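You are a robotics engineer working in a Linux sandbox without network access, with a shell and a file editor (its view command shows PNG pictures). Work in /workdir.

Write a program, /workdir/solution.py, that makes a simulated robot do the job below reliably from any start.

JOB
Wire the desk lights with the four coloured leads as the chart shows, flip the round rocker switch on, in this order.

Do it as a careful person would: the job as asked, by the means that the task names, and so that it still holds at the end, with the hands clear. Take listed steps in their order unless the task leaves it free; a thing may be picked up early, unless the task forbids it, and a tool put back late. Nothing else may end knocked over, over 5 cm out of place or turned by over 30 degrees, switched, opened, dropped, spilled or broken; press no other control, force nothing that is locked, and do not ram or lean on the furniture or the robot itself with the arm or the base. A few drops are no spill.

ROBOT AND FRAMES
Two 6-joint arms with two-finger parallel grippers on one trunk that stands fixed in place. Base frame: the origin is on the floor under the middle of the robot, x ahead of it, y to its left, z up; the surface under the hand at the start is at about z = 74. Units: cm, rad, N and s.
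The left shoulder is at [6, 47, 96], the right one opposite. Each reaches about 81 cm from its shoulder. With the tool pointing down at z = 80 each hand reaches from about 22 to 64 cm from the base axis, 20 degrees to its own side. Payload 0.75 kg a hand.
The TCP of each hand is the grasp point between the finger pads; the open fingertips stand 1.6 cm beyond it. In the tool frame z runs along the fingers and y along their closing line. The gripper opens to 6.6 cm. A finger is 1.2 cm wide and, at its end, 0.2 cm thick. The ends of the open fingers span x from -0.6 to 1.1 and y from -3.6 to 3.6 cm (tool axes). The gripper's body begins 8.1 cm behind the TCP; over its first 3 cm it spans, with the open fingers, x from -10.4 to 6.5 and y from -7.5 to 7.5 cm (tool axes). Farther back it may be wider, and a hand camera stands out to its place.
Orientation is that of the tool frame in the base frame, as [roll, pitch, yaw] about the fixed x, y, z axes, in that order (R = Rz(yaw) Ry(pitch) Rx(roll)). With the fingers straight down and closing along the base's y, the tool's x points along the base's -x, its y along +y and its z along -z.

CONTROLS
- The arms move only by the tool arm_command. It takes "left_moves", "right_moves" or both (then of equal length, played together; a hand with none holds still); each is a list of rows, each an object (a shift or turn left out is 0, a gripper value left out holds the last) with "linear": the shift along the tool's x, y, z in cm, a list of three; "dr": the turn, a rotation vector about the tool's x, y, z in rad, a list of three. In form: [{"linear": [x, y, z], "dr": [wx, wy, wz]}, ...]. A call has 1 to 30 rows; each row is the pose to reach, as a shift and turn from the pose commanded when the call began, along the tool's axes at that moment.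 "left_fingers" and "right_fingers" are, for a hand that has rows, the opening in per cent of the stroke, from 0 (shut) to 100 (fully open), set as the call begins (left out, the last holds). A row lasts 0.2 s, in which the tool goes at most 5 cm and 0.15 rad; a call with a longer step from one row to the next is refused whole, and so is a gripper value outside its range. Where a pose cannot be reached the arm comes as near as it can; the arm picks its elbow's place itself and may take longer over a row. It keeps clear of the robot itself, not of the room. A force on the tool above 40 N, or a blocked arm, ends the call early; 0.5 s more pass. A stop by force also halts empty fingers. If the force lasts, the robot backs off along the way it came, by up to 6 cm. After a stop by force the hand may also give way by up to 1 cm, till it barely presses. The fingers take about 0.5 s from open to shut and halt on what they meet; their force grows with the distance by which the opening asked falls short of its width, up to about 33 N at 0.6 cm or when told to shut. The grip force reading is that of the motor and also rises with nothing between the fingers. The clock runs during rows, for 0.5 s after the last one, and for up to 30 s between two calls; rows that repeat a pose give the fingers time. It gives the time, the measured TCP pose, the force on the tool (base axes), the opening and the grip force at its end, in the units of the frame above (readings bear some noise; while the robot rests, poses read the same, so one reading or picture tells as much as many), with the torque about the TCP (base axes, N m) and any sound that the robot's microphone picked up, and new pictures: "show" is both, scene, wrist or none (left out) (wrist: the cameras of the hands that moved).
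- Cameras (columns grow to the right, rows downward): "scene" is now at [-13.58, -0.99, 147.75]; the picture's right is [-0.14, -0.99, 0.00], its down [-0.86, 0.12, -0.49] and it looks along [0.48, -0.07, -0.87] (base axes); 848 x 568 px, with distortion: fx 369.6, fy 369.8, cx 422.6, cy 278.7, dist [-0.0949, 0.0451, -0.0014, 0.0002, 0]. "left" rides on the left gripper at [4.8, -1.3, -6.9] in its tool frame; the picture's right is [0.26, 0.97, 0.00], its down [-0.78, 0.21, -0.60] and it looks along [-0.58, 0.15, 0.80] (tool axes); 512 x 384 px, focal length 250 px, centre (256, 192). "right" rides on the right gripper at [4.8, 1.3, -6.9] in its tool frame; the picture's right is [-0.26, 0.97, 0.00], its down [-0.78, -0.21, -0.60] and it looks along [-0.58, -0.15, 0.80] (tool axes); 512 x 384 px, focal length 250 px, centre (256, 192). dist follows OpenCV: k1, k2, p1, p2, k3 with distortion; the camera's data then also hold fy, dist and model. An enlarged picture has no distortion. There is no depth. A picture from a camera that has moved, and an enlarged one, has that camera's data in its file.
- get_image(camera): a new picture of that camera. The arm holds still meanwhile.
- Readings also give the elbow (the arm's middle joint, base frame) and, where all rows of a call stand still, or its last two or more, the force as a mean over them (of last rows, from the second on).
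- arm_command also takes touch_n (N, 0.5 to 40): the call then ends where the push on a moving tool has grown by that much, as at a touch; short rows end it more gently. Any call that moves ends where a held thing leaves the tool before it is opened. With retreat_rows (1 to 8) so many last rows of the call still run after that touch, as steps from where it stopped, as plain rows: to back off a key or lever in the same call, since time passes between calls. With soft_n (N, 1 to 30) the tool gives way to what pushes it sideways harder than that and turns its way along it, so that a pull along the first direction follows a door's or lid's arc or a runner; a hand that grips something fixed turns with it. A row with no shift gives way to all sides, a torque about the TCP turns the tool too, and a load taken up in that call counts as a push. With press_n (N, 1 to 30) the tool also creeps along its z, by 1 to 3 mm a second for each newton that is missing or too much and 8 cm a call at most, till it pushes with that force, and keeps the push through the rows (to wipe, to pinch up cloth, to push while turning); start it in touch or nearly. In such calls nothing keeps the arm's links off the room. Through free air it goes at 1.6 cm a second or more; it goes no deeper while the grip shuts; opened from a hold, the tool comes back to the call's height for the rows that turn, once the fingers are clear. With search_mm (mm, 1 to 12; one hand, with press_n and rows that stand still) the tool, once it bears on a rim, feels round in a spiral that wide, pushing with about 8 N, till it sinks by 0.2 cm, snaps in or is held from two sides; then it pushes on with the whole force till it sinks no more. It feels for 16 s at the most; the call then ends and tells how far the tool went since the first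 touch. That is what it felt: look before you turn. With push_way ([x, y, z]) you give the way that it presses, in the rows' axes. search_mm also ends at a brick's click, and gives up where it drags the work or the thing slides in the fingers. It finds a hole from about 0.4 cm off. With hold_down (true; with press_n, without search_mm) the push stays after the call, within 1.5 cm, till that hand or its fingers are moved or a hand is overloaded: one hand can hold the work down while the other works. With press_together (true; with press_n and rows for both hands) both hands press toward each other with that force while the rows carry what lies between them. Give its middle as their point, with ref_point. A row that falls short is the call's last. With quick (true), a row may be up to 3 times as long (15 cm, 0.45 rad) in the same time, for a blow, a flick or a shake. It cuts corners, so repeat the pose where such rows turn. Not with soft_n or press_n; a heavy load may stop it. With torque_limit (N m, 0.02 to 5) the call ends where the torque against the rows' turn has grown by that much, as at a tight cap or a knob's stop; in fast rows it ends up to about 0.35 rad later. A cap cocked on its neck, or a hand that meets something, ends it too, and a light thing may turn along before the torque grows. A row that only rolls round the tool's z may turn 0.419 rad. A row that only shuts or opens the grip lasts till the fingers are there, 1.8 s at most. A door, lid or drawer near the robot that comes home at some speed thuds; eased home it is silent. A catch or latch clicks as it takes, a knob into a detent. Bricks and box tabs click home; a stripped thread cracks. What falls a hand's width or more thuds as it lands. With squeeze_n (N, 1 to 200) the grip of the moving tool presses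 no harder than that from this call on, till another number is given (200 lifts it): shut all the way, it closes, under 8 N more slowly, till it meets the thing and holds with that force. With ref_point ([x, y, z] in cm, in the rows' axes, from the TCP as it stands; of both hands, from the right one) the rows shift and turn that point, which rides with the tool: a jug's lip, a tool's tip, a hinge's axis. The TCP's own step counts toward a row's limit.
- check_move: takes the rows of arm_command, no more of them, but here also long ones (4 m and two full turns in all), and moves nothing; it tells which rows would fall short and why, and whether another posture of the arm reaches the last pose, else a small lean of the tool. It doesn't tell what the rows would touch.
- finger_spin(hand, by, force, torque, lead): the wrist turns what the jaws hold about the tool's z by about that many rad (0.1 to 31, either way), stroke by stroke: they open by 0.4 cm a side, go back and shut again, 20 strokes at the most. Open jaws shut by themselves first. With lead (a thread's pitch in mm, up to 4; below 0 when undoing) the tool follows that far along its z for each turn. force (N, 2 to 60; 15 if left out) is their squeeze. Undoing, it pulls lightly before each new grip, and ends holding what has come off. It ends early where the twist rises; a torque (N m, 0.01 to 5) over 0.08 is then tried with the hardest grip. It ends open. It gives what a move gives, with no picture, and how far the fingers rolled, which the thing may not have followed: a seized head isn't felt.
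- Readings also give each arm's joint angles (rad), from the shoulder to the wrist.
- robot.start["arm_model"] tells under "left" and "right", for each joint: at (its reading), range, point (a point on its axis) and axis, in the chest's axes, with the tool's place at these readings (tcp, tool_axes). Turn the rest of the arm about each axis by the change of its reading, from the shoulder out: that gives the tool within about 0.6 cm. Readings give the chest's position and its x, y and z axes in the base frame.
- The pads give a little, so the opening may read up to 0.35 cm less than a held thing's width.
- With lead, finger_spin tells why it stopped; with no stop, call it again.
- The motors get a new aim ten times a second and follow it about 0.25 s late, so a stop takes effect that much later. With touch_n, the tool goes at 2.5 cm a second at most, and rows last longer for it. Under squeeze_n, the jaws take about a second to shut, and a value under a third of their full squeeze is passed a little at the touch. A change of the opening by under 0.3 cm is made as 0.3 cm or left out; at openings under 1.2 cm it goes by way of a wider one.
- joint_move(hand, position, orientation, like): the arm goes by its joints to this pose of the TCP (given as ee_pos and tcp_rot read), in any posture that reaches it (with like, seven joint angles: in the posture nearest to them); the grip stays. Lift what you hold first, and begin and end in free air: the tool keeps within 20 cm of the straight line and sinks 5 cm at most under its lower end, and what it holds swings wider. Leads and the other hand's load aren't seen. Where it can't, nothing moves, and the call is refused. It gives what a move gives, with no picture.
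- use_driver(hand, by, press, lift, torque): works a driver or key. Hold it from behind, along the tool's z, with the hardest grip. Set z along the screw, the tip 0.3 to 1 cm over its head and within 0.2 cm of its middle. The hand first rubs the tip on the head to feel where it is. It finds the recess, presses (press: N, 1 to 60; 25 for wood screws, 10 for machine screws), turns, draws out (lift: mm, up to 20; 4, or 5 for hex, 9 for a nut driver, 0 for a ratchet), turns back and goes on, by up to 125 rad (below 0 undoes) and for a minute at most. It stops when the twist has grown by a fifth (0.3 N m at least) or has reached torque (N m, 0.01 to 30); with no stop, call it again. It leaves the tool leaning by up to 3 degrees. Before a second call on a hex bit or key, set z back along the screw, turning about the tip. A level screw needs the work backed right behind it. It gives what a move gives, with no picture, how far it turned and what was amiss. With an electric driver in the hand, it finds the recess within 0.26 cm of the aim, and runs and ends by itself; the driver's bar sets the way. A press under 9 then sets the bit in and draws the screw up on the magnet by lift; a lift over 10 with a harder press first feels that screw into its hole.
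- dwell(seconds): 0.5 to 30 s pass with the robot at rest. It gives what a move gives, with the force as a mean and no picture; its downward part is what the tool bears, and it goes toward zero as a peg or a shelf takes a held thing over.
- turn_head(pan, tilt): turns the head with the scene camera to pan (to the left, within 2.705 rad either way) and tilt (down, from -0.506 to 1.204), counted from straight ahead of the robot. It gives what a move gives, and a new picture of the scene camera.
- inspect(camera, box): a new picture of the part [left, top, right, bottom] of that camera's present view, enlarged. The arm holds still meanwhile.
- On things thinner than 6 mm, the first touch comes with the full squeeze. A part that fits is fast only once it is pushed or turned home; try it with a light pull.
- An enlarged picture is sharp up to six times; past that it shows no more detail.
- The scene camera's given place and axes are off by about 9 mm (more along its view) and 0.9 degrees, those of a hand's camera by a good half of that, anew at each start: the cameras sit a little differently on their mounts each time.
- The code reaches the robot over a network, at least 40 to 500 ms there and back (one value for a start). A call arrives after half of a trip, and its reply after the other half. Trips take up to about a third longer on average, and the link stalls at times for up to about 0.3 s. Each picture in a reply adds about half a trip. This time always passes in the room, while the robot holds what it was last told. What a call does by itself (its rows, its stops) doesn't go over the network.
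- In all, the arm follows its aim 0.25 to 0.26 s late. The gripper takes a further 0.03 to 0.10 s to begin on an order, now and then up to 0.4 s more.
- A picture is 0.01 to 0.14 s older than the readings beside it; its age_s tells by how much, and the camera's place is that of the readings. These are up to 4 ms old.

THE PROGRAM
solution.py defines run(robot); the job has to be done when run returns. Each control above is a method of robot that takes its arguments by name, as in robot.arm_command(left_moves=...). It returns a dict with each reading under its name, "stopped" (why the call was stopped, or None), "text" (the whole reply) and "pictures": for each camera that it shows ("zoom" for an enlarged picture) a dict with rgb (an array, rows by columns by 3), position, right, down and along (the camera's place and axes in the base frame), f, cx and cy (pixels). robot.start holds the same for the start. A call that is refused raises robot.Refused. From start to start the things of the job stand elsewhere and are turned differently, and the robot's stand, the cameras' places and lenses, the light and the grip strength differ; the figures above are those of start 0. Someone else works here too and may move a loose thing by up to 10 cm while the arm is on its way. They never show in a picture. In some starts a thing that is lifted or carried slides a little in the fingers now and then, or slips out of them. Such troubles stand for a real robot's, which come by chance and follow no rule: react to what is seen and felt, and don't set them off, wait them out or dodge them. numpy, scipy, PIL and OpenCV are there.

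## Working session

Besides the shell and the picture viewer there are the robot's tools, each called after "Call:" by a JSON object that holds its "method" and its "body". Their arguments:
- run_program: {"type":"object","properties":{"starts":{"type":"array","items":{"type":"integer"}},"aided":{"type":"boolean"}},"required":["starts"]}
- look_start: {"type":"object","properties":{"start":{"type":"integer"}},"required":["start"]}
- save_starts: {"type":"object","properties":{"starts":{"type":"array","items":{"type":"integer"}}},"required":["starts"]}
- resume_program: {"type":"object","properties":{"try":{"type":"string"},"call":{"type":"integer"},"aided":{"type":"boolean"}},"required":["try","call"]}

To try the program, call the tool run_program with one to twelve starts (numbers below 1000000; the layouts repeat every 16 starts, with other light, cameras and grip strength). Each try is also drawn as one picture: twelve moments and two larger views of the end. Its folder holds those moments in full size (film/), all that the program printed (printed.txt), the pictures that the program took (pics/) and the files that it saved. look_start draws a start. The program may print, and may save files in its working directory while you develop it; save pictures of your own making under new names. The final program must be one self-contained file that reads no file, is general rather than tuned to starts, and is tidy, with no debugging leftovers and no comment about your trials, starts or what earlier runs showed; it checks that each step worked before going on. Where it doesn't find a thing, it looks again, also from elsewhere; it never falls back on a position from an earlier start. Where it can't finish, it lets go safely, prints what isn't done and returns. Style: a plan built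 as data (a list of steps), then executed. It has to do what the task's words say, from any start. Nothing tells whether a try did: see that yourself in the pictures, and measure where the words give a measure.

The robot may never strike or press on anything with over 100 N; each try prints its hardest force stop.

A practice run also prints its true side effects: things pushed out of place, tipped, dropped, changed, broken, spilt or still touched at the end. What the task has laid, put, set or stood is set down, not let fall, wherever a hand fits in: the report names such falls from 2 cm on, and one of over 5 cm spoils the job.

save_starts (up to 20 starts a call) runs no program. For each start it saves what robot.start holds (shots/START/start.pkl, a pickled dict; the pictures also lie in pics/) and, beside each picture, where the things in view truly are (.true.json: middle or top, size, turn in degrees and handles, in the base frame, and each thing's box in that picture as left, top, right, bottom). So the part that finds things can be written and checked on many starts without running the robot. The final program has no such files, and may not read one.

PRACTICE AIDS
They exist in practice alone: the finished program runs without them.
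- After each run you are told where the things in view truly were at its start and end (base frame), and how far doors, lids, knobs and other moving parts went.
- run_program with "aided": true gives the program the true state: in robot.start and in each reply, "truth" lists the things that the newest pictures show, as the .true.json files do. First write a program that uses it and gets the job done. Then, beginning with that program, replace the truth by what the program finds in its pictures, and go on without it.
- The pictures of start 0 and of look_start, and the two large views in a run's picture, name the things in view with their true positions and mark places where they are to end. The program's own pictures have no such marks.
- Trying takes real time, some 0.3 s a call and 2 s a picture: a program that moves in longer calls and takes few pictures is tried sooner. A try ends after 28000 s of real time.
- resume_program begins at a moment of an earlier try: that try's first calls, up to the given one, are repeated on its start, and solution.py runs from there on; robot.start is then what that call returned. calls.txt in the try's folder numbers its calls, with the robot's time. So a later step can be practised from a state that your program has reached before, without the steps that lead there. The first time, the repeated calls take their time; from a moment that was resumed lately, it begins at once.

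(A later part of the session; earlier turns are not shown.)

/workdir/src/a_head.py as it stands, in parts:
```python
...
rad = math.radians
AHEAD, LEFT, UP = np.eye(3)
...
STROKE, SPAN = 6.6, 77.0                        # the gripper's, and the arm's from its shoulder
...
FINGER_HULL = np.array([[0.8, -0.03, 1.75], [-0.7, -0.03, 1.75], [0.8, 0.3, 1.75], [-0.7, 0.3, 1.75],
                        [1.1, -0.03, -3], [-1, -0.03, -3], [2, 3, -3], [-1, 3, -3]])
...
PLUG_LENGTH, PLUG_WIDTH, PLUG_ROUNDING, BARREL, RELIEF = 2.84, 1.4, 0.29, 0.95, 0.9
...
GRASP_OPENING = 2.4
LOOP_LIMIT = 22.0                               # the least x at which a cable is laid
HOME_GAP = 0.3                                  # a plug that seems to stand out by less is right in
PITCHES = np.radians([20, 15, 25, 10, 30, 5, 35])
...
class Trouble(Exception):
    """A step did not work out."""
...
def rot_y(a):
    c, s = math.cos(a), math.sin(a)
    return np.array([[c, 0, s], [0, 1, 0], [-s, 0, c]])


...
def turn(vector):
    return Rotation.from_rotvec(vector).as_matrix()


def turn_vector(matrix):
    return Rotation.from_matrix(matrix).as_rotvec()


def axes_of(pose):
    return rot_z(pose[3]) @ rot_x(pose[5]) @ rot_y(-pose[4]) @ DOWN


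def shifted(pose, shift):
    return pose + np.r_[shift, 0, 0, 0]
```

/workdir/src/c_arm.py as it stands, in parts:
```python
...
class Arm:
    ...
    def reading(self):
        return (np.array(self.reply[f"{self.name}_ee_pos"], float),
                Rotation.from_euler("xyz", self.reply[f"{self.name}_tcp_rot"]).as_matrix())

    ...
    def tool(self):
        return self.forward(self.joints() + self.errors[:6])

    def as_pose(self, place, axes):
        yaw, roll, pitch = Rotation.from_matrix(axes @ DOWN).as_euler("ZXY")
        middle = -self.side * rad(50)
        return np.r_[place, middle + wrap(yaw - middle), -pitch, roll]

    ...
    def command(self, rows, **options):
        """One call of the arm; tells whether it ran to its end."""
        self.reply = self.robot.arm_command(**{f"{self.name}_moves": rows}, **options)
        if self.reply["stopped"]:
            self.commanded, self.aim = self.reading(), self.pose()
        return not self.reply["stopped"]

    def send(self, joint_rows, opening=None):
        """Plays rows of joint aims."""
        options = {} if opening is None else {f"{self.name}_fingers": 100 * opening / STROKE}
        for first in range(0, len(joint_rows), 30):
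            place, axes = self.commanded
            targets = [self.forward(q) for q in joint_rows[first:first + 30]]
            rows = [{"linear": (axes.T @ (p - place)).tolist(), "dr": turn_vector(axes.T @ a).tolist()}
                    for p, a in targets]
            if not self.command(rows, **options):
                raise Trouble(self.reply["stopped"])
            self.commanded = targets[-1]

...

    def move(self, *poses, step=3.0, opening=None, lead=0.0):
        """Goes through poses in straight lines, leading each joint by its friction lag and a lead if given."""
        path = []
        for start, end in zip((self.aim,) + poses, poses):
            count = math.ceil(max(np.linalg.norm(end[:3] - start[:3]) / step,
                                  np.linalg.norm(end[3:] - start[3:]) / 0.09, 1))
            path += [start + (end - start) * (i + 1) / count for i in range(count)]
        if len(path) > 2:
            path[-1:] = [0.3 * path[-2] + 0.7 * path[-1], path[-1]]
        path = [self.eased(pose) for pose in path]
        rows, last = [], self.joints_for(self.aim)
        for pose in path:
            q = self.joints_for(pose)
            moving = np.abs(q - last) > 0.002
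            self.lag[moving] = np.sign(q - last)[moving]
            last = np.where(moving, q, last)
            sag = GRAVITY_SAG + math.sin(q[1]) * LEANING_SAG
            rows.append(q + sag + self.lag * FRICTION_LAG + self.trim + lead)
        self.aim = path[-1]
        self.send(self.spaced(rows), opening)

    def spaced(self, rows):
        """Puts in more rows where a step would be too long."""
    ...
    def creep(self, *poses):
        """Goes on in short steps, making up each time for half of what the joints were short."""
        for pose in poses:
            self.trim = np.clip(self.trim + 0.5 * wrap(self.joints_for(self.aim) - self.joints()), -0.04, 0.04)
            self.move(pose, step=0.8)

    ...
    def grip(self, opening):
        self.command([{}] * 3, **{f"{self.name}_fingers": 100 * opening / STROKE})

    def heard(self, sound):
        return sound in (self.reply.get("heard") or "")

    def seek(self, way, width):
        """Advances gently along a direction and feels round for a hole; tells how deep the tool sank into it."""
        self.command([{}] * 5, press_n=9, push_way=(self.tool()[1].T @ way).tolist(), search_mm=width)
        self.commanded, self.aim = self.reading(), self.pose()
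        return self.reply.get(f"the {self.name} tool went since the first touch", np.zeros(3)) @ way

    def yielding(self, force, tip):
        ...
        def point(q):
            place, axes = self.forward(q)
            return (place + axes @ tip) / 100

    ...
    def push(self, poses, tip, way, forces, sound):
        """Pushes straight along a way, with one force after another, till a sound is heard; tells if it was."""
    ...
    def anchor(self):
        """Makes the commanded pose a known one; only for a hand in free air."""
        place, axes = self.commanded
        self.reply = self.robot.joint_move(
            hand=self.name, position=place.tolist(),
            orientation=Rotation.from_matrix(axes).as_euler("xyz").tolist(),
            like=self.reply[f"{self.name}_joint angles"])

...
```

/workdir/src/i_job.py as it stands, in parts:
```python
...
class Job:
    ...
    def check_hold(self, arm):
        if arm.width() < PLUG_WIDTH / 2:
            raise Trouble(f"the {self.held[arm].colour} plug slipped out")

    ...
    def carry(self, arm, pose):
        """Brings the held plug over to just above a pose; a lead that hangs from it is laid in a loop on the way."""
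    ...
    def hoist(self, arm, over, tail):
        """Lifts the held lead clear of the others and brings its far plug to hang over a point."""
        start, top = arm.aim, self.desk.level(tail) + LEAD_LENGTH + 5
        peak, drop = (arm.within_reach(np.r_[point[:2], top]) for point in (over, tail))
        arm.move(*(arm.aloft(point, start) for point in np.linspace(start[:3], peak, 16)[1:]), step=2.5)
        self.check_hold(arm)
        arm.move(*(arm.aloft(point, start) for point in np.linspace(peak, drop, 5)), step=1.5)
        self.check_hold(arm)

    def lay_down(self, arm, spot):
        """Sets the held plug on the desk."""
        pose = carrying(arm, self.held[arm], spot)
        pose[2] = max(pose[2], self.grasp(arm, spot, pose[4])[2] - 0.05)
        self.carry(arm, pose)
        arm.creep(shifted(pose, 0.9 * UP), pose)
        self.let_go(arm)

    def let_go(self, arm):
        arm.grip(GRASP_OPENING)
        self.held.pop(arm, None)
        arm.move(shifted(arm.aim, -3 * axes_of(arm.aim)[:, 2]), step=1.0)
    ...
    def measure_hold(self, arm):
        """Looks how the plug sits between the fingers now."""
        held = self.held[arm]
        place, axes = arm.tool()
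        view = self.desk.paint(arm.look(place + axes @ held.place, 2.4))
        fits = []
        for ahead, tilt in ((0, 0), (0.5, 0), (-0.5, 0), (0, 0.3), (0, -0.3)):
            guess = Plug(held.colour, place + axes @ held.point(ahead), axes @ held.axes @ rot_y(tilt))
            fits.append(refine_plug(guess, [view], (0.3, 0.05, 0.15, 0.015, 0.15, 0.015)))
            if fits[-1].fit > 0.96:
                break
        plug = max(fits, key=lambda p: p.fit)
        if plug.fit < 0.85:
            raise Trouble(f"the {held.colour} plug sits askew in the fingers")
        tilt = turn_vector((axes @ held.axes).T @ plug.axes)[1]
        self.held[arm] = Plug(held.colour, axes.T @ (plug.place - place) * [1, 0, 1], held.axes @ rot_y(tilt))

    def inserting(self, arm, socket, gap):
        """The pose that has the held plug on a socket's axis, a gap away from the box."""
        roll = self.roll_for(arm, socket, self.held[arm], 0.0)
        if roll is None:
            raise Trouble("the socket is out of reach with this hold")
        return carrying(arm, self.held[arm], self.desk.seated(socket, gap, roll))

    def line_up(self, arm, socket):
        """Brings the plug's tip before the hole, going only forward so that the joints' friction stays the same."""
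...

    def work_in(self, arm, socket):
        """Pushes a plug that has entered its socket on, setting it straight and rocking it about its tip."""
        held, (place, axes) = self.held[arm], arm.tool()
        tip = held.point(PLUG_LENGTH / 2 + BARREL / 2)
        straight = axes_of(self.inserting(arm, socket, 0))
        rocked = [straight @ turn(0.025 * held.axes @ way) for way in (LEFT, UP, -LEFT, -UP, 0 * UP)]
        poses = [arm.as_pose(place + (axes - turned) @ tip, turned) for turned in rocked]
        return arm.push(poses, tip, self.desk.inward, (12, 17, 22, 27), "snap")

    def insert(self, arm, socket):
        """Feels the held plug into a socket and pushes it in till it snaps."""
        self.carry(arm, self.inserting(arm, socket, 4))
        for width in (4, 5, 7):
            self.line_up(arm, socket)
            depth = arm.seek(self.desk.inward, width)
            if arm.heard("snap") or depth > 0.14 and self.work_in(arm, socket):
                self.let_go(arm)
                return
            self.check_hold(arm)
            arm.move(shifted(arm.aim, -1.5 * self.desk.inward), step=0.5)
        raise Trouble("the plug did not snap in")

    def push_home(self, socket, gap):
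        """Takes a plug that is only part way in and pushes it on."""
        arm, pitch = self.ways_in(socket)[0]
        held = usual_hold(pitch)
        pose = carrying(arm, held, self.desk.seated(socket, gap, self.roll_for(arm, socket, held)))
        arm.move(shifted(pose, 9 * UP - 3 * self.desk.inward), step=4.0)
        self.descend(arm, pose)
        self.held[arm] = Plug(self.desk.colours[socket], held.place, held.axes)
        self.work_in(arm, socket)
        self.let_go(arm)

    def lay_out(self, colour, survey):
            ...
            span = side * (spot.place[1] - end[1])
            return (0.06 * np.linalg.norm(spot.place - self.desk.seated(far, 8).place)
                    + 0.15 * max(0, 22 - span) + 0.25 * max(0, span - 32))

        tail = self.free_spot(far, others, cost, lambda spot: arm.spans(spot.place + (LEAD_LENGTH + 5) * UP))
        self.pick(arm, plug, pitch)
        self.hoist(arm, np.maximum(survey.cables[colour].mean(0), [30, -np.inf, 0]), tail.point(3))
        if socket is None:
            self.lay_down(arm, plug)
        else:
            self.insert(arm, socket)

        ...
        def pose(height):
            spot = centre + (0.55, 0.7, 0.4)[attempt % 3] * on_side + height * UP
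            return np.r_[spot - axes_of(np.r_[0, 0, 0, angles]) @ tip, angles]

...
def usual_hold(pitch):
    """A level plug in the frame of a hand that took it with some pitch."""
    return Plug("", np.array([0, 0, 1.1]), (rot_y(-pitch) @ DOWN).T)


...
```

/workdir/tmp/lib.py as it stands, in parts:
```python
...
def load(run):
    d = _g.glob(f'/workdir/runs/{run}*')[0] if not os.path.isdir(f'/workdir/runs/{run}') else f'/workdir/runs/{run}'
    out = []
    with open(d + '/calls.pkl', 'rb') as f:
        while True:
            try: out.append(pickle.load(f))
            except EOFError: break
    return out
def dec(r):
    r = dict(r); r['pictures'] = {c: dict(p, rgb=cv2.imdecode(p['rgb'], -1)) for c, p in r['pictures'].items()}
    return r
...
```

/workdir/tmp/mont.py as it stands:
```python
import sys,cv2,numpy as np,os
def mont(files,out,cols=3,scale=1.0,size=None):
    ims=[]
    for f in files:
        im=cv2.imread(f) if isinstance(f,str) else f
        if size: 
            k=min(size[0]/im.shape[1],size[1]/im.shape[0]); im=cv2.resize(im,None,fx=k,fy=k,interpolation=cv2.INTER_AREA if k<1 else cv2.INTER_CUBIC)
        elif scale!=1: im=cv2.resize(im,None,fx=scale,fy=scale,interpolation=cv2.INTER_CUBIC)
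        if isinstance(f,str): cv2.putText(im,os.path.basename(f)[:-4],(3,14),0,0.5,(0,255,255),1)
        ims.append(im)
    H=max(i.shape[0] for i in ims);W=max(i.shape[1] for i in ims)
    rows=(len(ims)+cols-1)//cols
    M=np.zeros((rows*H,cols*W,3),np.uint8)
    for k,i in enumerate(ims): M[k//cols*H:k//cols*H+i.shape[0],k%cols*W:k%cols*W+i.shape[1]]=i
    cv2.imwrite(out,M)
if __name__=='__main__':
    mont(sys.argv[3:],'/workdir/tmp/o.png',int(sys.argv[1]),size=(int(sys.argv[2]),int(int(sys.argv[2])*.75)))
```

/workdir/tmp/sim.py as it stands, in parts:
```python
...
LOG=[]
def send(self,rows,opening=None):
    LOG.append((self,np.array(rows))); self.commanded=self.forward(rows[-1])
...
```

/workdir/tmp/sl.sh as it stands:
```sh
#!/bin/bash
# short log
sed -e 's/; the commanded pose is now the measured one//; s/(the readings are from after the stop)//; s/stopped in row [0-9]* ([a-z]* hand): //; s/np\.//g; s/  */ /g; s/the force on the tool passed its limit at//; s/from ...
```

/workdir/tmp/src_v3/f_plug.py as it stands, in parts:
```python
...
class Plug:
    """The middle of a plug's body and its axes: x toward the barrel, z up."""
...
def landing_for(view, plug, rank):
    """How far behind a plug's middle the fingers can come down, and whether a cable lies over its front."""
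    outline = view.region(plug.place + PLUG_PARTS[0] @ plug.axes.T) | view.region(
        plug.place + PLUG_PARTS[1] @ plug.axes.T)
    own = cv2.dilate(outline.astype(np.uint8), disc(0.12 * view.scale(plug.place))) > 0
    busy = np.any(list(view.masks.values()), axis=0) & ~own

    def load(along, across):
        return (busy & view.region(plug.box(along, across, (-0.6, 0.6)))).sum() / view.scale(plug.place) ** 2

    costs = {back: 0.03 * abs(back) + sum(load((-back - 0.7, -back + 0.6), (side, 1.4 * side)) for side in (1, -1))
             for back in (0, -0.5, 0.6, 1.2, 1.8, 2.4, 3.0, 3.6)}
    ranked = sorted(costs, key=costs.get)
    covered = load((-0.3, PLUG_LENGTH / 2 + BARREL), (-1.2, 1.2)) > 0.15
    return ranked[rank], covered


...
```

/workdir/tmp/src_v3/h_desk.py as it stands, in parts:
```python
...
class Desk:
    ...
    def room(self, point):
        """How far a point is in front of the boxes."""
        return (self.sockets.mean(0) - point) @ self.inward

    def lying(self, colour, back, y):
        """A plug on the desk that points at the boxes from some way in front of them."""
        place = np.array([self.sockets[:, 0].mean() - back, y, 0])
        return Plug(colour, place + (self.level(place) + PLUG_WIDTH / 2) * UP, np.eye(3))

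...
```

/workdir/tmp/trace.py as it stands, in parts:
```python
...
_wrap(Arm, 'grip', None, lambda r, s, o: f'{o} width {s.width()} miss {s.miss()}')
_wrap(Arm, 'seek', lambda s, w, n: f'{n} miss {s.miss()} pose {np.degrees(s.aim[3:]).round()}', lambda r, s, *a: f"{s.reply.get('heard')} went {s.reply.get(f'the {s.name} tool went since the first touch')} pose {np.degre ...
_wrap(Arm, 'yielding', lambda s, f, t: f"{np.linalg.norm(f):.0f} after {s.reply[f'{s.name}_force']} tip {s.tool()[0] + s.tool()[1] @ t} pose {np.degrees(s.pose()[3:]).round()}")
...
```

```bash
cd /workdir && for s in 7 12; do echo "=== $s"; tmp/sl.sh 016_start$s 150 | grep -v 'landing_for\|grip ->\|calibrate\|choose_order' ; done
```

```text
=== 7
[66] survey -> <red [43.98 1.35] 30 fit 0.91> <red [39.17 6.71] 30 fit 0.89> <yellow [48.69 18.5] 0 fit 0.89> <yellow [48.37 12.03] 0 fit 0.87> <green
[69] survey -> <blue [40.58 -3.79] 0 fit 0.89> <blue [ 40.64 -10.14] -10 fit 0.84> gaps {}
[69] pick left <blue [40.58 -3.79] 0 fit 0.89> 0.35
[77] hoist left over [35.29 -8.17] tail [39.85 13.76]
[80] insert left 0
[84] measure_hold -> [-0.27 0. 1.19] pitch 21.2
[88] seek 4 miss [-0.01 -0.02 -0.04] pose [-1. 21. 0.]
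[89] seek -> None went [0.57, 0.14, 0.27] pose [-2. 17. 2.] t 167.0
[89] yielding 12 after [-17.4, 1.6, -10.2] tip [52.99 31.29 76.55] pose [-2. 17. 2.]
[91] push -> True [-21.6, 2.0, -17.1] tip [54.12 31.26 76.74]
 [call 93] STOP the arm was blocked (hand on something outside)
Trying to wire the blue lead: the arm was blocked (hand on something outside)
[99] survey -> <blue [34.43 22.91] -50 fit 0.81> gaps {0: -0.15}
[99] pick left <blue [34.43 22.91] -50 fit 0.81> 0.17
[108] insert left 1
[111] measure_hold -> [-0.52 0. 1.09] pitch 1.6
[115] seek 4 miss [ 0.17 0.01 -0.02] pose [-1. 2. 0.]
[116] seek -> None went [0.16, -1.31, -0.09] pose [-2. -1. 3.] t 216.2
[116] yielding 12 after [-19.9, 8.7, 3.0] tip [52.17 16.61 76.21] pose [-2. -1. 3.]
[117] yielding 17 after [-24.1, 2.2, -6.1] tip [52.35 16.31] pose [-3. 2. 0.]
[118] yielding 22 after [-23.4, -0.7, -7.8] tip [52.69 16.2] pose [-3. 2. 0.]
[119] yielding 27 after [-23.2, -0.7, -7.4] tip [53.14 16.32] pose [-3. 3. -0.]
[121] push -> False [-25.7, 13.0, -0.7] tip [54.22 16.84 77.23]
[124] measure_hold -> [0.35 0. 1.05] pitch 2.8
[128] seek 5 miss [-0.07 -0.08 -0.05] pose [-1. 3. 0.]
[129] seek -> None went [0.35, -0.15, 1.13] pose [-3. -1. 3.] t 252.3
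[129] yielding 12 after [-28.6, 8.1, -1.7] tip [53.34 17.62 77.43] pose [-3. -1. 3.]
[130] yielding 17 after [-27.8, 6.0, 1.2] tip [53.44 17.55 77.52] pose [-1. 3. 0.]
[131] yielding 22 after [-33.0, 5.8, 0.3] tip [53.49 17.59 77.58] pose [-1. 3. 0.]
[132] yielding 27 after [-36.7, 5.6, -0.3] tip [53.5 17.54 77.6 ] pose [-1. 3. 0.]
 [call 133] STOP  40 N 
The push ended early:  40 N 
[133] push -> False [-4.4, 2.3, -0.1] tip [53.43 17.52 77.64]
[136] measure_hold -> [0.47 0. 1.07] pitch -6.6
[142] measure_hold -> [0.57 0. 0.98] pitch -14.0
[146] seek 7 miss [ 0.05 0.12 -0.02] pose [ -1. -14. 0.]
[147] seek -> None went [0.6, -0.23, 1.1] pose [ -2. -16. 2.] t 279.8
[147] yielding 12 after [-9.1, 5.4, 1.0] tip [52.45 17.66 77.65] pose [ -2. -16. 2.]
[148] yielding 17 after [-11.5, 0.7, -1.5] tip [52.82 17.85 77.87] pose [ -1. -13. 0.]
[149] yielding 22 after [-12.4, 0.0, -0.3] tip [53.1 17.99 78.24] pose [ -1. -13. -0.]
[150] yielding 27 after [-9.8, -4.7, 4.2] tip [53.09 18.07 78.16] pose [ -1. -13. 0.]
[152] push -> False [-6.8, 4.9, 0.7] tip [53.29 18.12 78.9 ]
Trying to wire the blue lead: the plug did not snap in
[153] lay_down left <blue [42.35 18.02] 0 fit 0.00>
[164] survey -> <blue [44.24 17.59] -10 fit 0.89> gaps {0: -0.09}
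[164] pick left <blue [44.24 17.59] -10 fit 0.89> 0.35
[173] insert left 1
[176] measure_hold -> [-0.16 0. 0.9 ] pitch 5.2
[180] seek 4 miss [ 0.03 -0.09 0.05] pose [-1. 5. 0.]
[181] seek -> snap went [0.84, 0.06, 0.05] pose [-1. 2. 1.] t 343.9
[189] survey -> gaps {0: -0.09, 1: -0.07}
[192] survey -> <red [39.93 6.13] 60 fit 0.89> <red [43.1 -1.23] 50 fit 0.89> gaps {}
[192] pick right <red [39.93 6.13] 60 fit 0.89> 0.35
[200] hoist right over [36. -5.52] tail [ 45.85 -37.24]
[203] insert right 5
[207] measure_hold -> [-0.02 -0. 1.26] pitch 20.5
[211] seek 4 miss [ 0.11 0.04 -0.04] pose [-1. 20. 0.]
[212] seek -> snap went [0.75, -0.14, -0.05] pose [ 0. 18. -1.] t 415.0
[220] survey -> <red [ 35.96 -34.44] -70 fit 0.86> gaps {5: 0.05}
[220] pick right <red [ 35.96 -34.44] -70 fit 0.86> 0.26
[228] insert right 7
[231] measure_hold -> [ 0.04 -0. 1.24] pitch 15.6
[235] seek 4 miss [ 0.03 0.05 -0. ] pose [-1. 16. 0.]
[236] seek -> None went [0.44, -0.03, 0.32] pose [-0. 12. -1.] t 468.0
[236] yielding 12 after [-18.8, -2.0, 3.9] tip [ 51.95 -37.81 76.67] pose [-0. 12. -1.]
[238] push -> True [-17.1, 0.1, -5.1] tip [ 52.38 -37.85 76.66]
[246] survey -> gaps {5: 0.07, 7: -0.08}
[249] survey -> <yellow [48.37 12.03] 0 fit 0.88> <yellow [50.15 19.23] 10 fit 0.62> gaps {}
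[249] pick left <yellow [48.37 12.03] 0 fit 0.88> 0.35
[257] hoist left over [40.48 15.08] tail [45.85 -4.24]
[260] insert left 2
[264] measure_hold -> [0.01 0. 1.28] pitch 22.5
[268] seek 4 miss [ 0.07 0.13 -0.01] pose [-1. 22. 0.]
[269] seek -> None went [0.88, -0.07, 0.15] pose [ 1. 21. 4.] t 544.6
[269] yielding 12 after [-13.4, 9.3, 8.2] tip [53.12 13.2 76.54] pose [ 1. 21. 4.]
[271] push -> True [-11.6, 10.8, -8.9] tip [53.28 13.22 76.64]
[279] survey -> <yellow [42.23 -2.42] -50 fit 0.88> gaps {2: -0.1}
[279] pick left <yellow [42.23 -2.42] -50 fit 0.88> 0.52
[287] insert left 4
[290] measure_hold -> [-0. 0. 1.28] pitch 30.5
[296] measure_hold -> [0.01 0. 1.26] pitch 30.7
[300] seek 4 miss [ 0.04 -0.04 0.02] pose [-1. 31. -8.]
[301] seek -> None went [0.63, 0.16, -0.21] pose [-2. 28. -7.] t 598.2
[301] yielding 12 after [-3.1, 5.2, -2.7] tip [52.44 -1.09 76.25] pose [-2. 28. -7.]
[302] yielding 17 after [-18.9, 8.3, -0.4] tip [52.5 -1.07 76.16] pose [-1. 31. -8.]
[304] push -> True [-1.0, 1.9, -0.6] tip [52.93 -1.02 76.66]
[312] survey -> gaps {2: -0.05, 4: -0.1}
[315] survey -> <green [ 41.27 -24.34] -40 fit 0.85> <green [ 42.09 -13.82] -20 fit 0.81> gaps {}
[315] pick right <green [ 41.27 -24.34] -40 fit 0.85> 0.35
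[323] hoist right over [ 37.82 -15.15] tail [45.85 6.26]
[326] insert right 6
[330] measure_hold -> [-0.08 -0. 1.43] pitch 20.9
[334] seek 4 miss [-0.01 -0.1 -0.03] pose [-1. 21. 0.]
[335] seek -> snap went [0.77, -0.09, 0.05] pose [ 0. 17. -2.] t 678.4
[343] survey -> <green [42.1 2.95] 70 fit 0.85> gaps {6: 0.05}
[343] pick left <green [42.1 2.95] 70 fit 0.85> 0.09
[351] insert left 3
[354] measure_hold -> [0.01 0. 1.29] pitch 8.2
[358] seek 4 miss [-0.02 -0.03 0.02] pose [-1. 8. 0.]
[359] seek -> None went [0.51, 0.09, -0.17] pose [-2. 5. 2.] t 723.7
[359] yielding 12 after [-6.1, 5.1, -2.4] tip [52.68 8.5 76.11] pose [-2. 5. 2.]
[360] yielding 17 after [-13.1, 1.8, -0.5] tip [52.72 8.41 76.11] pose [-1. 8. 1.]
[362] push -> True [-13.2, 11.2, -2.9] tip [53.11 8.39 76.52]
[370] survey -> gaps {3: -0.09, 6: 0.06}
[373] survey -> gaps {5: 0.04, 7: -0.07, 2: -0.05, 4: -0.08, 3: -0.09, 6: 0.05, 0: -0.08, 1: -0.06}
[373] switch_on 0
[383] yielding 6 after [-2.7, -2.0, 5.2] tip [56.07 -5.06 79.64] pose [40. 36. -0.]
[384] yielding 12 after [-5.6, -3.8, 10.8] tip [56.04 -5.09 79.54] pose [40. 36. -0.]
 [call 385] heard: click, click
[386] push -> True [-6.2, -4.9, 3.4] tip [56.09 -5.19 79.31]
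[391] lamps_lit -> 2
The lights are wired and switched on.
=== 12
[66] survey -> <red [35.76 11.34] -30 fit 0.89> <red [37.77 15.57] -40 fit 0.89> <yellow [35.27 28.56] 30 fit 0.89> <yellow [38.69 23.14] 30 fit 0.85>
[69] survey -> <blue [39.09 -9.49] 40 fit 0.92> <blue [ 42.91 -14.51] 40 fit 0.90> gaps {}
[69] pick right <blue [39.09 -9.49] 40 fit 0.92> 0.35
[77] hoist right over [ 34.63 -16.26] tail [33.68 7.4 ]
[80] lay_down right <blue [39.09 -9.49] 40 fit 0.92>
 [call 88] heard: thud
[92] survey -> <blue [36.74 -9.3] -70 fit 0.90> <blue [31.89 -1.82] -40 fit 0.87> gaps {}
[92] pick left <blue [36.74 -9.3] -70 fit 0.90> 0.35
[100] hoist left over [31.86 1.53] tail [41.18 43.4 ]
[104] insert left 1
[109] measure_hold -> [0.16 0. 1.26] pitch 21.5
[113] seek 4 miss [-0.03 0.03 -0.03] pose [ 0. 21. 0.]
[114] seek -> None went [0.64, 0.06, 0.02] pose [-0. 20. 1.] t 186.3
[114] yielding 12 after [-1.5, 1.1, 0.1] tip [47.99 23.56 76.05] pose [-0. 20. 1.]
[116] push -> True [-1.5, 2.4, -9.0] tip [48.19 23.53 76.18]
[124] survey -> <blue [33.91 44.36] 50 fit 0.93> gaps {1: -0.14}
[124] pick left <blue [33.91 44.36] 50 fit 0.93> 0.17
[132] insert left 0
[135] measure_hold -> [-0.14 0. 1.07] pitch 9.5
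[139] seek 4 miss [ 0.05 0.06 -0.01] pose [ 0. 10. 0.]
[140] seek -> None went [0.63, -0.01, 0.11] pose [0. 8. 1.] t 222.7
[140] yielding 12 after [-1.9, -0.2, 5.4] tip [47.96 36.76 76.17] pose [0. 8. 1.]
[142] push -> True [-0.8, 0.2, -8.9] tip [48.15 36.72 76.28]
[150] survey -> gaps {0: -0.18, 1: -0.13}
[153] survey -> <red [35.78 11.29] -30 fit 0.89> <red [37.77 15.57] -40 fit 0.89> gaps {}
[153] pick left <red [35.78 11.29] -30 fit 0.89> 0.35
[161] hoist left over [33.06 16.13] tail [ 36.68 -13.6 ]
[164] insert left 5
[168] measure_hold -> [0.04 0. 1.07] pitch 22.1
[172] seek 4 miss [-0.04 -0.02 0.1 ] pose [ 0. 22. -0.]
 [call 173] left hand out of reach, approached as far as the arm can: row 5 (row 5: joint 2 at its end (1 is at the shoulder); short by 0.0 cm and 0.0
[173] seek -> snap went [0.81, 0.04, -0.04] pose [-1. 20. 3.] t 281.2
[181] survey -> <red [32.25 -7.5] 20 fit 0.88> gaps {5: -0.06}
[181] pick right <red [32.25 -7.5] 20 fit 0.88> 0.26
[190] insert right 7
[193] measure_hold -> [-0.56 -0. 1.35] pitch 12.0
[197] seek 4 miss [-0.07 0.05 -0. ] pose [ 0. 12. -0.]
[198] seek -> None went [0.64, 0.01, 0.13] pose [ 1. 10. -1.] t 324.9
[198] yielding 12 after [-4.7, -1.0, 5.7] tip [ 47.97 -31.96 76.02] pose [ 1. 10. -1.]
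[200] push -> True [-1.1, -0.1, -5.7] tip [ 48.28 -32.02 76.14]
[208] survey -> gaps {5: -0.07, 7: -0.13}
[211] survey -> <yellow [40.8 21.95] 60 fit 0.91> <yellow [36.02 24.06] 100 fit 0.88> gaps {}
[211] pick left <yellow [40.8 21.95] 60 fit 0.91> 0.35
[219] hoist left over [37.67 15.84] tail [38.18 -1.6 ]
[222] insert left 2
[226] measure_hold -> [-0.03 0. 1.05] pitch 17.4
[230] seek 4 miss [0.07 0.08 0.05] pose [ 0. 17. 0.]
[231] seek -> None went [0.64, 0.1, 0.03] pose [-1. 15. 1.] t 388.9
[231] yielding 12 after [0.2, -1.2, 3.4] tip [47.98 18.75] pose [-1. 15. 1.]
[233] push -> True [-2.1, 3.7, -7.6] tip [48.21 18.79 76.04]
[241] survey -> <yellow [34.34 2.15] -50 fit 0.91> gaps {2: 0.02}
[241] pick left <yellow [34.34 2.15] -50 fit 0.91> 0.35
[249] insert left 4
[252] measure_hold -> [-0.06 0. 1.07] pitch 22.1
[256] seek 4 miss [ 0.06 -0.06 0.12] pose [ 0. 22. 0.]
[257] seek -> None went [0.59, 0.03, 0.12] pose [-1. 19. 3.] t 429.0
[257] yielding 12 after [-1.8, 2.4, 0.6] tip [47.92 4.41 76.07] pose [-1. 19. 3.]
[259] push -> True [-1.8, 4.1, -5.7] tip [48.14 4.48 76.07]
[267] survey -> gaps {2: 0.0, 4: -0.06}
[270] survey -> <green [40.53 -4.71] 20 fit 0.69> <green [ 39.79 -26.04] -30 fit 0.66> gaps {}
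[270] pick right <green [ 39.79 -26.04] -30 fit 0.66> 0.35
[278] hoist right over [ 32.9 -14.14] tail [39.68 11.9 ]
 [call 279] STOP  40 N 
Trying to wire the green lead:  40 N 
[279] lay_down right <green [ 37.68 -26.29] 0 fit 0.00>
[290] survey -> <green [40.55 -6.08] 50 fit 0.77> <green [ 37.81 -26.01] 0 fit 0.73> gaps {}
[290] pick right <green [40.55 -6.08] 50 fit 0.77> 0.35
[300] hoist right over [ 32.04 -16.56] tail [39.68 11.9 ]
[303] insert right 6
[307] measure_hold -> [-0.08 -0. 1.62] pitch 20.6
[311] seek 4 miss [0.04 0.06 0.11] pose [ 0. 21. 0.]
[312] seek -> None went [0.52, -0.02, -0.05] pose [ 0. 20. -1.] t 522.1
[312] yielding 12 after [-1.9, -1.6, 3.7] tip [ 48.01 -15.48] pose [ 0. 20. -1.]
[314] push -> True [1.8, 0.8, -11.5] tip [ 48.27 -15.6 76.01]
[322] survey -> <green [34.07 3.34] 30 fit 0.80> gaps {6: -0.13}
[322] pick left <green [34.07 3.34] 30 fit 0.80> 0.35
[331] insert left 3
[334] measure_hold -> [0.41 0. 1.15] pitch 21.8
[340] measure_hold -> [0.41 0. 1.15] pitch 22.2
[344] seek 4 miss [ 0.11 -0.03 0.04] pose [ 0. 22. 0.]
[345] seek -> None went [0.57, -0.02, 0.71] pose [-2. 19. 5.] t 574.2
[345] yielding 12 after [-23.4, 13.2, 7.0] tip [47.99 13.85 76.65] pose [-2. 19. 5.]
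[346] yielding 17 after [-29.0, 9.6, -2.1] tip [48.79 13.96 76.62] pose [-0. 23. 0.]
[347] yielding 22 after [-34.8, 9.9, -0.1] tip [48.81 13.97 76.68] pose [-0. 23. 0.]
 [call 348] STOP  48 N 
The push ended early:  48 N 
[348] push -> False [-1.8, 2.7, 3.5] tip [48.81 13.95 76.71]
[351] measure_hold -> [1.29 0. 0.92] pitch 39.4
[355] seek 5 miss [0.1 0.03 0.02] pose [ 0. 39. 0.]
[356] seek -> None went [0.49, -0.01, 0.08] pose [-0. 37. 1.] t 601.7
[356] yielding 12 after [-0.4, 0.5, 2.7] tip [48. 13.98 76.08] pose [-0. 37. 1.]
[357] yielding 17 after [-15.5, 4.0, 2.3] tip [47.98 14.01 76.03] pose [-0. 39. 0.]
[358] yielding 22 after [-22.6, 5.1, 5.3] tip [48.02 14. 76.1 ] pose [-0. 40. 0.]
[359] yielding 27 after [-27.3, 5.7, 3.9] tip [47.95 13.97 76.02] pose [-0. 39. 0.]
[361] push -> False [-8.1, 5.6, 7.6] tip [47.97 13.94 76.07]
[364] measure_hold -> [1.26 0. 1. ] pitch 38.5
[368] seek 7 miss [0.08 0.04 0.06] pose [ 0. 39. 0.]
[369] seek -> None went [0.52, 0.02, 0.12] pose [-0. 36. 2.] t 629.4
[369] yielding 12 after [-0.1, -1.1, -2.4] tip [48.01 13.88 76.14] pose [-0. 36. 2.]
[370] yielding 17 after [-12.3, 4.1, 1.1] tip [48.04 14.04 76.03] pose [-0. 38. 0.]
[371] yielding 22 after [-20.0, 3.4, 1.5] tip [48.02 13.95 76.08] pose [-0. 38. 0.]
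[372] yielding 27 after [-21.4, 4.7, -1.1] tip [48. 13.98 76.07] pose [-0. 38. 0.]
[374] push -> False [-3.8, 5.0, 4.1] tip [48.05 13.95 76.09]
Trying to wire the green lead: the plug did not snap in
[375] lay_down left <green [37.68 13.94] 0 fit 0.00>
[386] survey -> <green [37.61 13.85] 40 fit 0.83> gaps {6: -0.11}
[386] pick left <green [37.61 13.85] 40 fit 0.83> 0.35
[394] insert left 3
[397] measure_hold -> [-0.07 0. 1.53] pitch 20.6
[401] seek 4 miss [0.06 0.07 0.01] pose [ 0. 21. 0.]
[402] seek -> None went [0.66, 0.03, 0.24] pose [-0. 16. 3.] t 687.1
[402] yielding 12 after [-1.4, 1.0, 4.2] tip [48. 13.87 76.11] pose [-0. 16. 3.]
[404] push -> True [-3.9, 5.1, -4.0] tip [48.26 13.9 76.12]
[412] survey -> gaps {3: -0.09, 6: -0.1}
[415] survey -> gaps {5: -0.06, 7: -0.04, 2: -0.05, 4: -0.07, 3: -0.1, 6: -0.1, 0: -0.18, 1: -0.13}
[415] switch_on 0
[425] yielding 6 after [0.8, -1.2, 2.8] tip [51.42 0.75 79.16] pose [-45. 36. -0.]
[426] yielding 12 after [-1.4, 1.7, 9.5] tip [51.4 0.7 79.09] pose [-45. 36. -0.]
[427] yielding 18 after [3.2, -2.5, 12.7] tip [51.45 0.75 79.09] pose [-45. 36. -0.]
 [call 428] heard: click, click
[429] push -> True [-3.0, 2.8, 2.7] tip [51.28 0.67 79.05]
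[434] lamps_lit -> 2
The lights are wired and switched on.
```

```bash
cd /workdir && python3 tmp/strip.py 016_start12 && python3 - <<'EOF'
exec(open('/workdir/tmp/lib.py').read())
calls=load('016_start7')
for i in (89,116,181,236,269,301):
    r=calls[i][2]; print(i,r['time_s']-calls[i-1][2]['time_s'],[l for l in r['text'].split('\n') if not l.startswith(('right_','chest','head','left_','time','left j','right j'))])
calls=load('016_start12')
for i in list(range(80,90))+[278,279]:
    n,kw,r=calls[i]; print(i,n,r.get('right_ee_pos'),r.get('right_grip_width'),r.get('right_force'),r.get('heard'))
EOF
```

```text
12
89 17.599999999999994 ['the left tool went since the first touch: [0.57, 0.14, 0.27]']
116 10.699999999999989 ['the left tool went since the first touch: [0.16, -1.31, -0.09]', 'stops so far: 1']
181 12.399999999999977 ['the left tool went since the first touch: [0.84, 0.06, 0.05]', 'heard: snap', 'stops so far: 2, the hardest at 40 N', 'stopped in row 5 (left hand): it sank and bears again, or is held from two sides; the commanded pose is now the measured one']
236 17.80000000000001 ['the right tool went since the first touch: [0.44, -0.03, 0.32]', 'stops so far: 2, the hardest at 40 N']
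269 17.899999999999977 ['the left tool went since the first touch: [0.88, -0.07, 0.15]', 'stops so far: 2, the hardest at 40 N']
301 10.200000000000045 ['the left tool went since the first touch: [0.63, 0.16, -0.21]', 'stops so far: 2, the hardest at 40 N', 'stopped in row 5 (left hand): it sank and bears again, or is held from two sides; the commanded pose is now the measured one']
80 arm_command [33.91, 7.24, 133.9] 1.27 [-2.0, -5.7, -5.5] None
81 arm_command [27.27, -9.7, 96.49] 1.27 [0.8, 0.3, 1.7] None
82 arm_command [39.12, -9.59, 78.24] 1.27 [-2.5, -2.8, 1.8] None
83 arm_command [39.22, -9.36, 77.04] 1.27 [-1.1, -1.8, 2.3] None
84 arm_command [39.11, -9.53, 76.04] 1.27 [-2.8, -3.2, 2.9] None
85 arm_command [39.15, -9.45, 76.04] 2.39 [-1.6, -0.9, 2.4] None
86 arm_command [38.43, -10.06, 78.97] 2.39 [3.1, 3.5, -3.5] None
87 arm_command [38.24, -10.24, 86.39] 2.39 [0.8, 0.0, -2.4] None
88 arm_command [30.08, -43.04, 98.49] 6.58 [0.7, 1.0, -2.6] thud
89 joint_move [30.08, -43.05, 98.5] 6.58 [1.0, 0.1, -1.8] None
278 arm_command [39.95, -25.57, 80.38] 1.3 [0.9, 0.2, -3.1] None
279 arm_command [38.45, -26.2, 90.61] 1.3 [2.7, -1.7, -5.9] None
```

View /workdir/tmp/o.png

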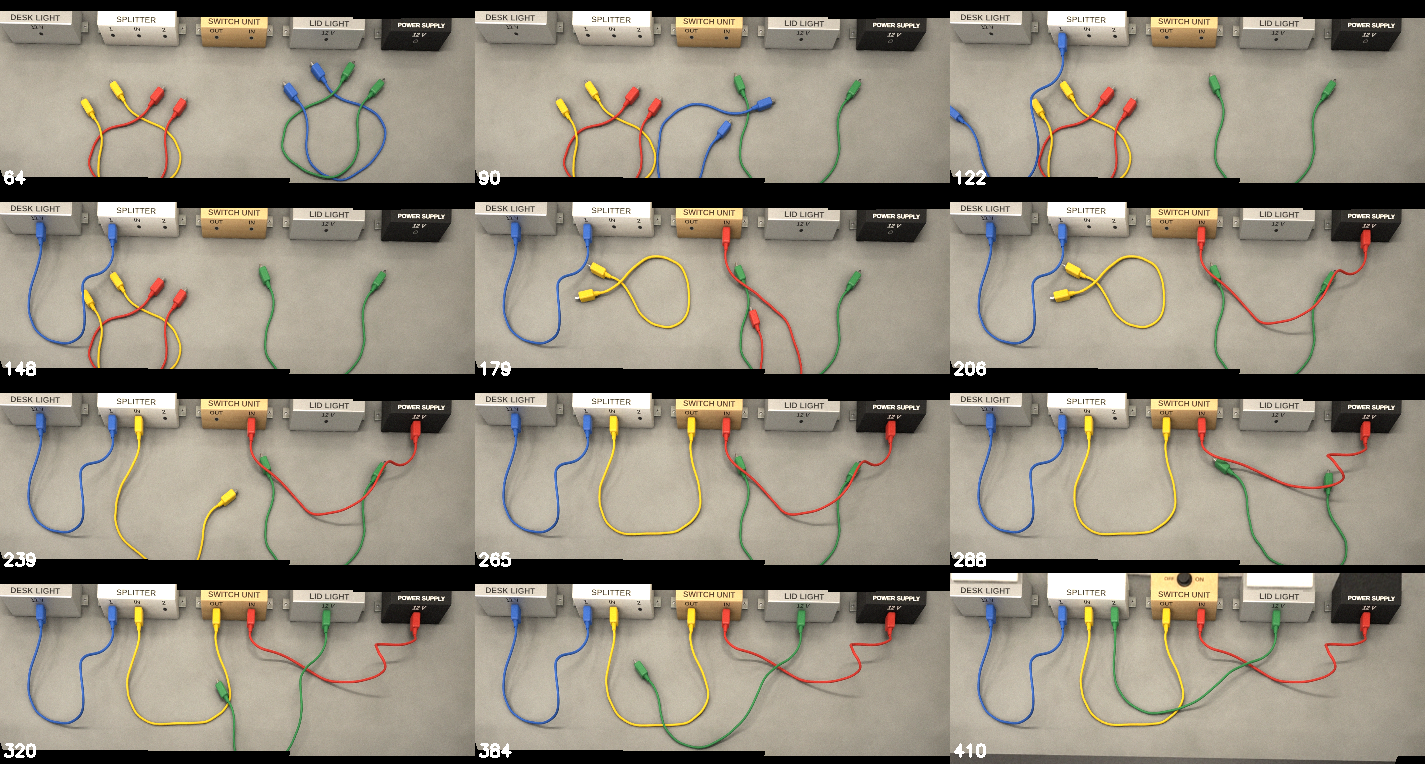

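```bash
cd /workdir && grep -A1 'pick left <blue .34.43\|pick right <green . 39.79' runs/016_start7/log.txt runs/016_start12/log.txt | cut -c1-160; python3 - <<'EOF'
exec(open('/workdir/tmp/lib.py').read())
ims=[]
for run,I in (('016_start7',(101,111,124,136)),('016_start12',(272,334,351,292))):
    calls=load(run)
    for i in I:
        n,kw,r=calls[i]; assert n=='inspect',(i,n)
        im=cv2.resize(cv2.cvtColor(dec(r)['pictures']['zoom']['rgb'],cv2.COLOR_RGB2BGR),(380,285)); cv2.putText(im,str(i),(3,20),0,0.6,(255,255,255),2); ims.append(im)
    print([round(r['time_s']-calls[i-1][2]['time_s'],1) for i,(n,kw,r) in enumerate(calls) if n=='joint_move'][:6])
mont(ims,'tmp/o.png',4)
EOF
```

```text
runs/016_start7/log.txt:[99] pick left <blue [34.43 22.91 74.87] -50 fit 0.81> 0.17
runs/016_start7/log.txt-[101]   landing_for -> <blue [34.37 22.79 74.88] -45 fit 0.97> 3.0 False
--
runs/016_start12/log.txt:[270] pick right <green [ 39.79 -26.04  74.43] -30 fit 0.66> 0.35
runs/016_start12/log.txt-[272]   landing_for -> <green [ 39.77 -26.13  74.43] -33 fit 0.95> 0 False
[1.1, 1.0, 1.0, 1.1, 1.0, 1.1]
[0.8, 0.8, 0.8, 0.7, 0.8, 0.8]
```

View /workdir/tmp/o.png

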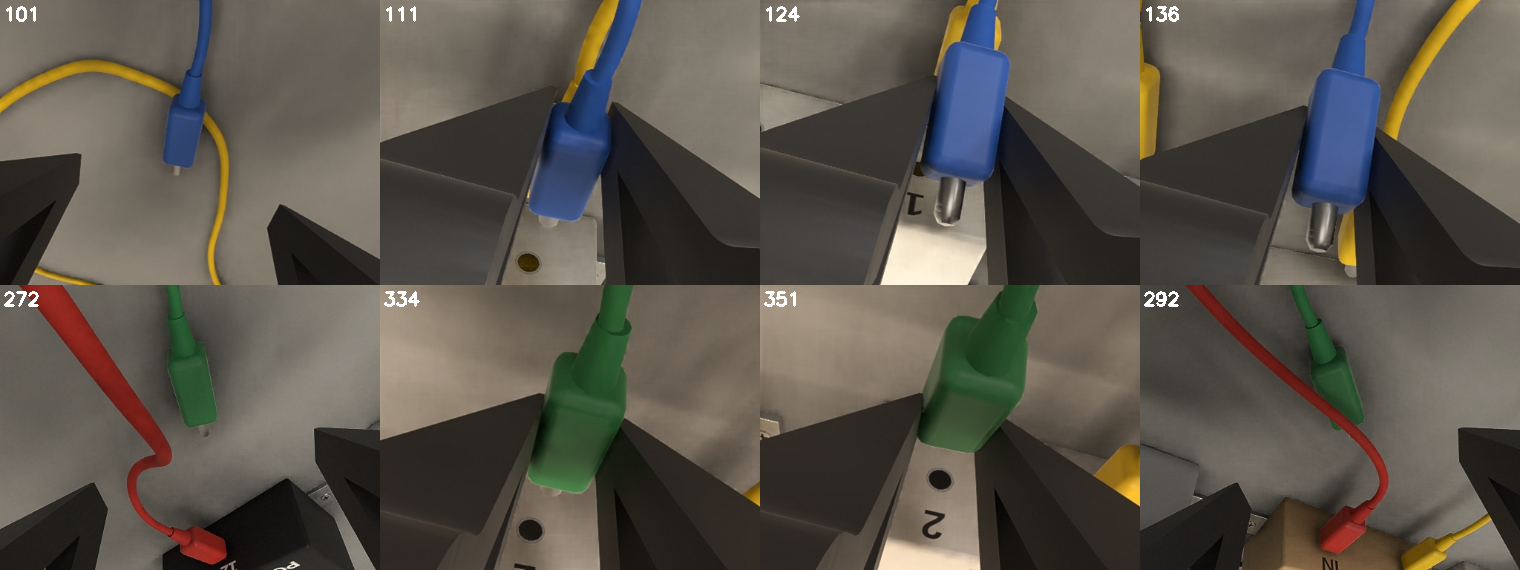

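```bash
cd /workdir && python3 - <<'EOF'
def sub(f,a,b):
    s=open(f).read(); assert s.count(a)==1,(f,a,s.count(a)); open(f,'w').write(s.replace(a,b))
f='src/c_arm.py'
sub(f,'''        """Advances gently along a direction and feels round for a hole; tells how deep the tool sank into it."""
        self.command([{}] * 5, press_n=9, push_way=(self.tool()[1].T @ way).tolist(), search_mm=width)
        self.commanded, self.aim = self.reading(), self.pose()
        return self.reply.get(f"the {self.name} tool went since the first touch", np.zeros(3)) @ way
''','''        """Advances gently along a direction and feels round for a hole; tells whether something snapped in."""
        ran_out = self.command([{}] * 5, press_n=9, push_way=(self.tool()[1].T @ way).tolist(), search_mm=width)
        snapped = self.heard("snap")
        if ran_out:
            self.commanded, self.aim = self.reading(), self.pose()
            self.anchor()
        return snapped or self.heard("snap")
''')
sub(f,'"""Makes the commanded pose a known one; only for a hand in free air."""','"""Sets the commanded pose anew, as the rows only ever shift it."""')
sub(f,'''    def send(self, joint_rows, opening=None):
        """Plays rows of joint aims."""
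        options = {} if opening is None else {f"{self.name}_fingers": 100 * opening / STROKE}
''','''    def send(self, joint_rows, opening=None, **options):
        """Plays rows of joint aims."""
        if opening is not None:
            options[f"{self.name}_fingers"] = 100 * opening / STROKE
''')
sub(f,'def move(self, *poses, step=3.0, opening=None, lead=0.0):','def move(self, *poses, step=3.0, lead=0.0, **options):')
sub(f,'self.send(self.spaced(rows), opening)','self.send(self.spaced(rows), **options)')
f='src/i_job.py'
sub(f,'''np.linspace(start[:3], peak, 16)[1:]), step=2.5)''','''np.linspace(start[:3], peak, 16)[1:]), touch_n=SNAG)''')
sub('src/a_head.py','HOME_GAP = 0.3 ','SNAG = 22                                       # the pull in N at which a lifted lead counts as caught\nHOME_GAP = 0.3 ')
sub(f,'''        arm.creep(shifted(pose, 0.9 * UP), pose)
        self.let_go(arm)

    def let_go(self, arm):
        arm.grip(GRASP_OPENING)
''','''        arm.creep(shifted(pose, 0.9 * UP), pose)
        self.let_go(arm, 2 * GRASP_OPENING)

    def let_go(self, arm, opening=GRASP_OPENING):
        arm.grip(opening)
''')
sub(f,'''        if plug.fit < 0.85:
            raise Trouble(f"the {held.colour} plug sits askew in the fingers")
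        tilt = turn_vector((axes @ held.axes).T @ plug.axes)[1]
        self.held[arm] = Plug(held.colour, axes.T @ (plug.place - place) * [1, 0, 1], held.axes @ rot_y(tilt))
''','''        tilt = turn_vector((axes @ held.axes).T @ plug.axes)[1]
        held = Plug(held.colour, axes.T @ (plug.place - place) * [1, 0, 1], held.axes @ rot_y(tilt))
        overhang = (held.point(PLUG_LENGTH / 2) - FINGER_HULL[:4]) @ held.axes[:, 0]
        if plug.fit < 0.85 or overhang.min() < 0.1 or held.axes[2, 0] < -0.05:
            raise Trouble(f"the {held.colour} plug sits askew in the fingers")
        self.held[arm] = held
''')
a=open(f).read(); i=a.index('    def work_in(self'); j=a.index('    def push_home(self')
a=a[:i]+'''    def work_in(self, arm, socket):
        """Pushes on a plug that has entered its socket, setting it straight and rocking it; tells if it snaps."""
        held, (place, axes) = self.held[arm], arm.tool()
        tip = held.point(PLUG_LENGTH / 2 + BARREL / 2)
        if np.linalg.norm(np.cross(place + axes @ tip - self.desk.sockets[socket], self.desk.inward)) > 0.6:
            return False
        straight = axes_of(self.inserting(arm, socket, 0))
        rocked = [straight @ turn(0.025 * held.axes @ way) for way in (LEFT, UP, -LEFT, -UP, 0 * UP)]
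        poses = [arm.as_pose(place + (axes - turned) @ tip, turned) for turned in rocked]
        return arm.push(poses, tip, self.desk.inward, (12, 17, 22, 27), "snap")

    def insert(self, arm, socket):
        """Feels the held plug into a socket and pushes it in till it snaps."""
        self.carry(arm, self.inserting(arm, socket, 4))
        for width in (4, 6):
            self.line_up(arm, socket)
            if arm.seek(self.desk.inward, width) or self.work_in(arm, socket):
                self.let_go(arm)
                return
            self.check_hold(arm)
            arm.move(shifted(arm.aim, -1.5 * self.desk.inward), step=0.5)
        raise Trouble("the plug did not snap in")

'''+a[j:]
open(f,'w').write(a)
sub(f,'''            self.lay_down(arm, plug)
''','''            self.lay_down(arm, self.desk.lying(colour, max(8, self.desk.room(plug.place)), plug.place[1]))
''')
s=open('tmp/trace.py').read()
s=s.replace('''lambda r, s, *a: f"{s.reply.get('heard')} went {s.reply.get(f'the {s.name} tool went since the first touch')} pose''','''lambda r, s, *a: f"{r} went {s.reply.get(f'the {s.name} tool went since the first touch')} pose''')
open('tmp/trace.py','w').write(s)
s=open('tmp/sim.py').read().replace('def send(self,rows,opening=None):','def send(self,rows,**k):'); open('tmp/sim.py','w').write(s)
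exec(open('/workdir/tmp/lib.py').read())
for x,p in ((0,10),(0,20),(0.41,22),(0.6,20),(0.8,20),(1.29,39),(0.35,3),(0.57,-14)):
    h=usual_hold(rad(p)); h.place=np.array([x,0,1.1]); print(x,p,((h.point(PLUG_LENGTH / 2) - FINGER_HULL[:4]) @ h.axes[:, 0]).min(), h.axes[2,0])
EOF
python3 tmp/sim.py 1 | cut -c1-150; ./build.sh tmp/dev.py tmp/trace.py
```

```text
0 10 0.6177632574079494 0.17364817766693033
0 20 0.5399020722881795 0.3420201433256687
0.41 22 0.14733163571052332 0.374606593415912
0.6 20 -0.023913500183365483 0.3420201433256687
0.8 20 -0.21185202434054723 0.3420201433256687
1.29 39 -0.5355787174817663 0.6293203910498374
0.35 3 0.3374206169497838 0.052335956242943835
0.57 -14 0.3449736597692684 -0.24192189559966773
== 1 53 -8.5
  red r [44.4  0.9] 23 p20 tail [ 46.5 -42.9] in 5 rows 115 top 135 minx 32 dq 0.09 q5 0.66 1.22 q3 1.08 el [14.  4.] 0.3s
  yellow l [43.2 23.2] -6 p20 tail [37.5 -6.9] in 2 rows 103 top 135 minx 25 dq 0.13 q5 0.50 1.07 q3 0.59 el [5. 4.] 0.3s
  green r [ 43.4 -36.7] 24 p15 tail [45.   5.1] in 6 rows 118 top 135 minx 29 dq 0.10 q5 0.47 1.19 q3 0.52 el [13.  4.] 0.3s
  blue r [ 44.  -12.3] 26 p20 tail [43.5  9.6] lay rows 105 top 135 minx 24 dq 0.13 q5 0.45 0.89 q3 0.45 el [4. 4.] 0.2s
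1644 solution.py
```

```bash
cd /workdir && sed -i 's/for back in (0, -0.5, 0.6, 1.2/for back in (0, -0.3, 0.5, 1.2/' src/f_plug.py && ./build.sh tmp/dev.py tmp/trace.py
```

```text
1644 solution.py
```

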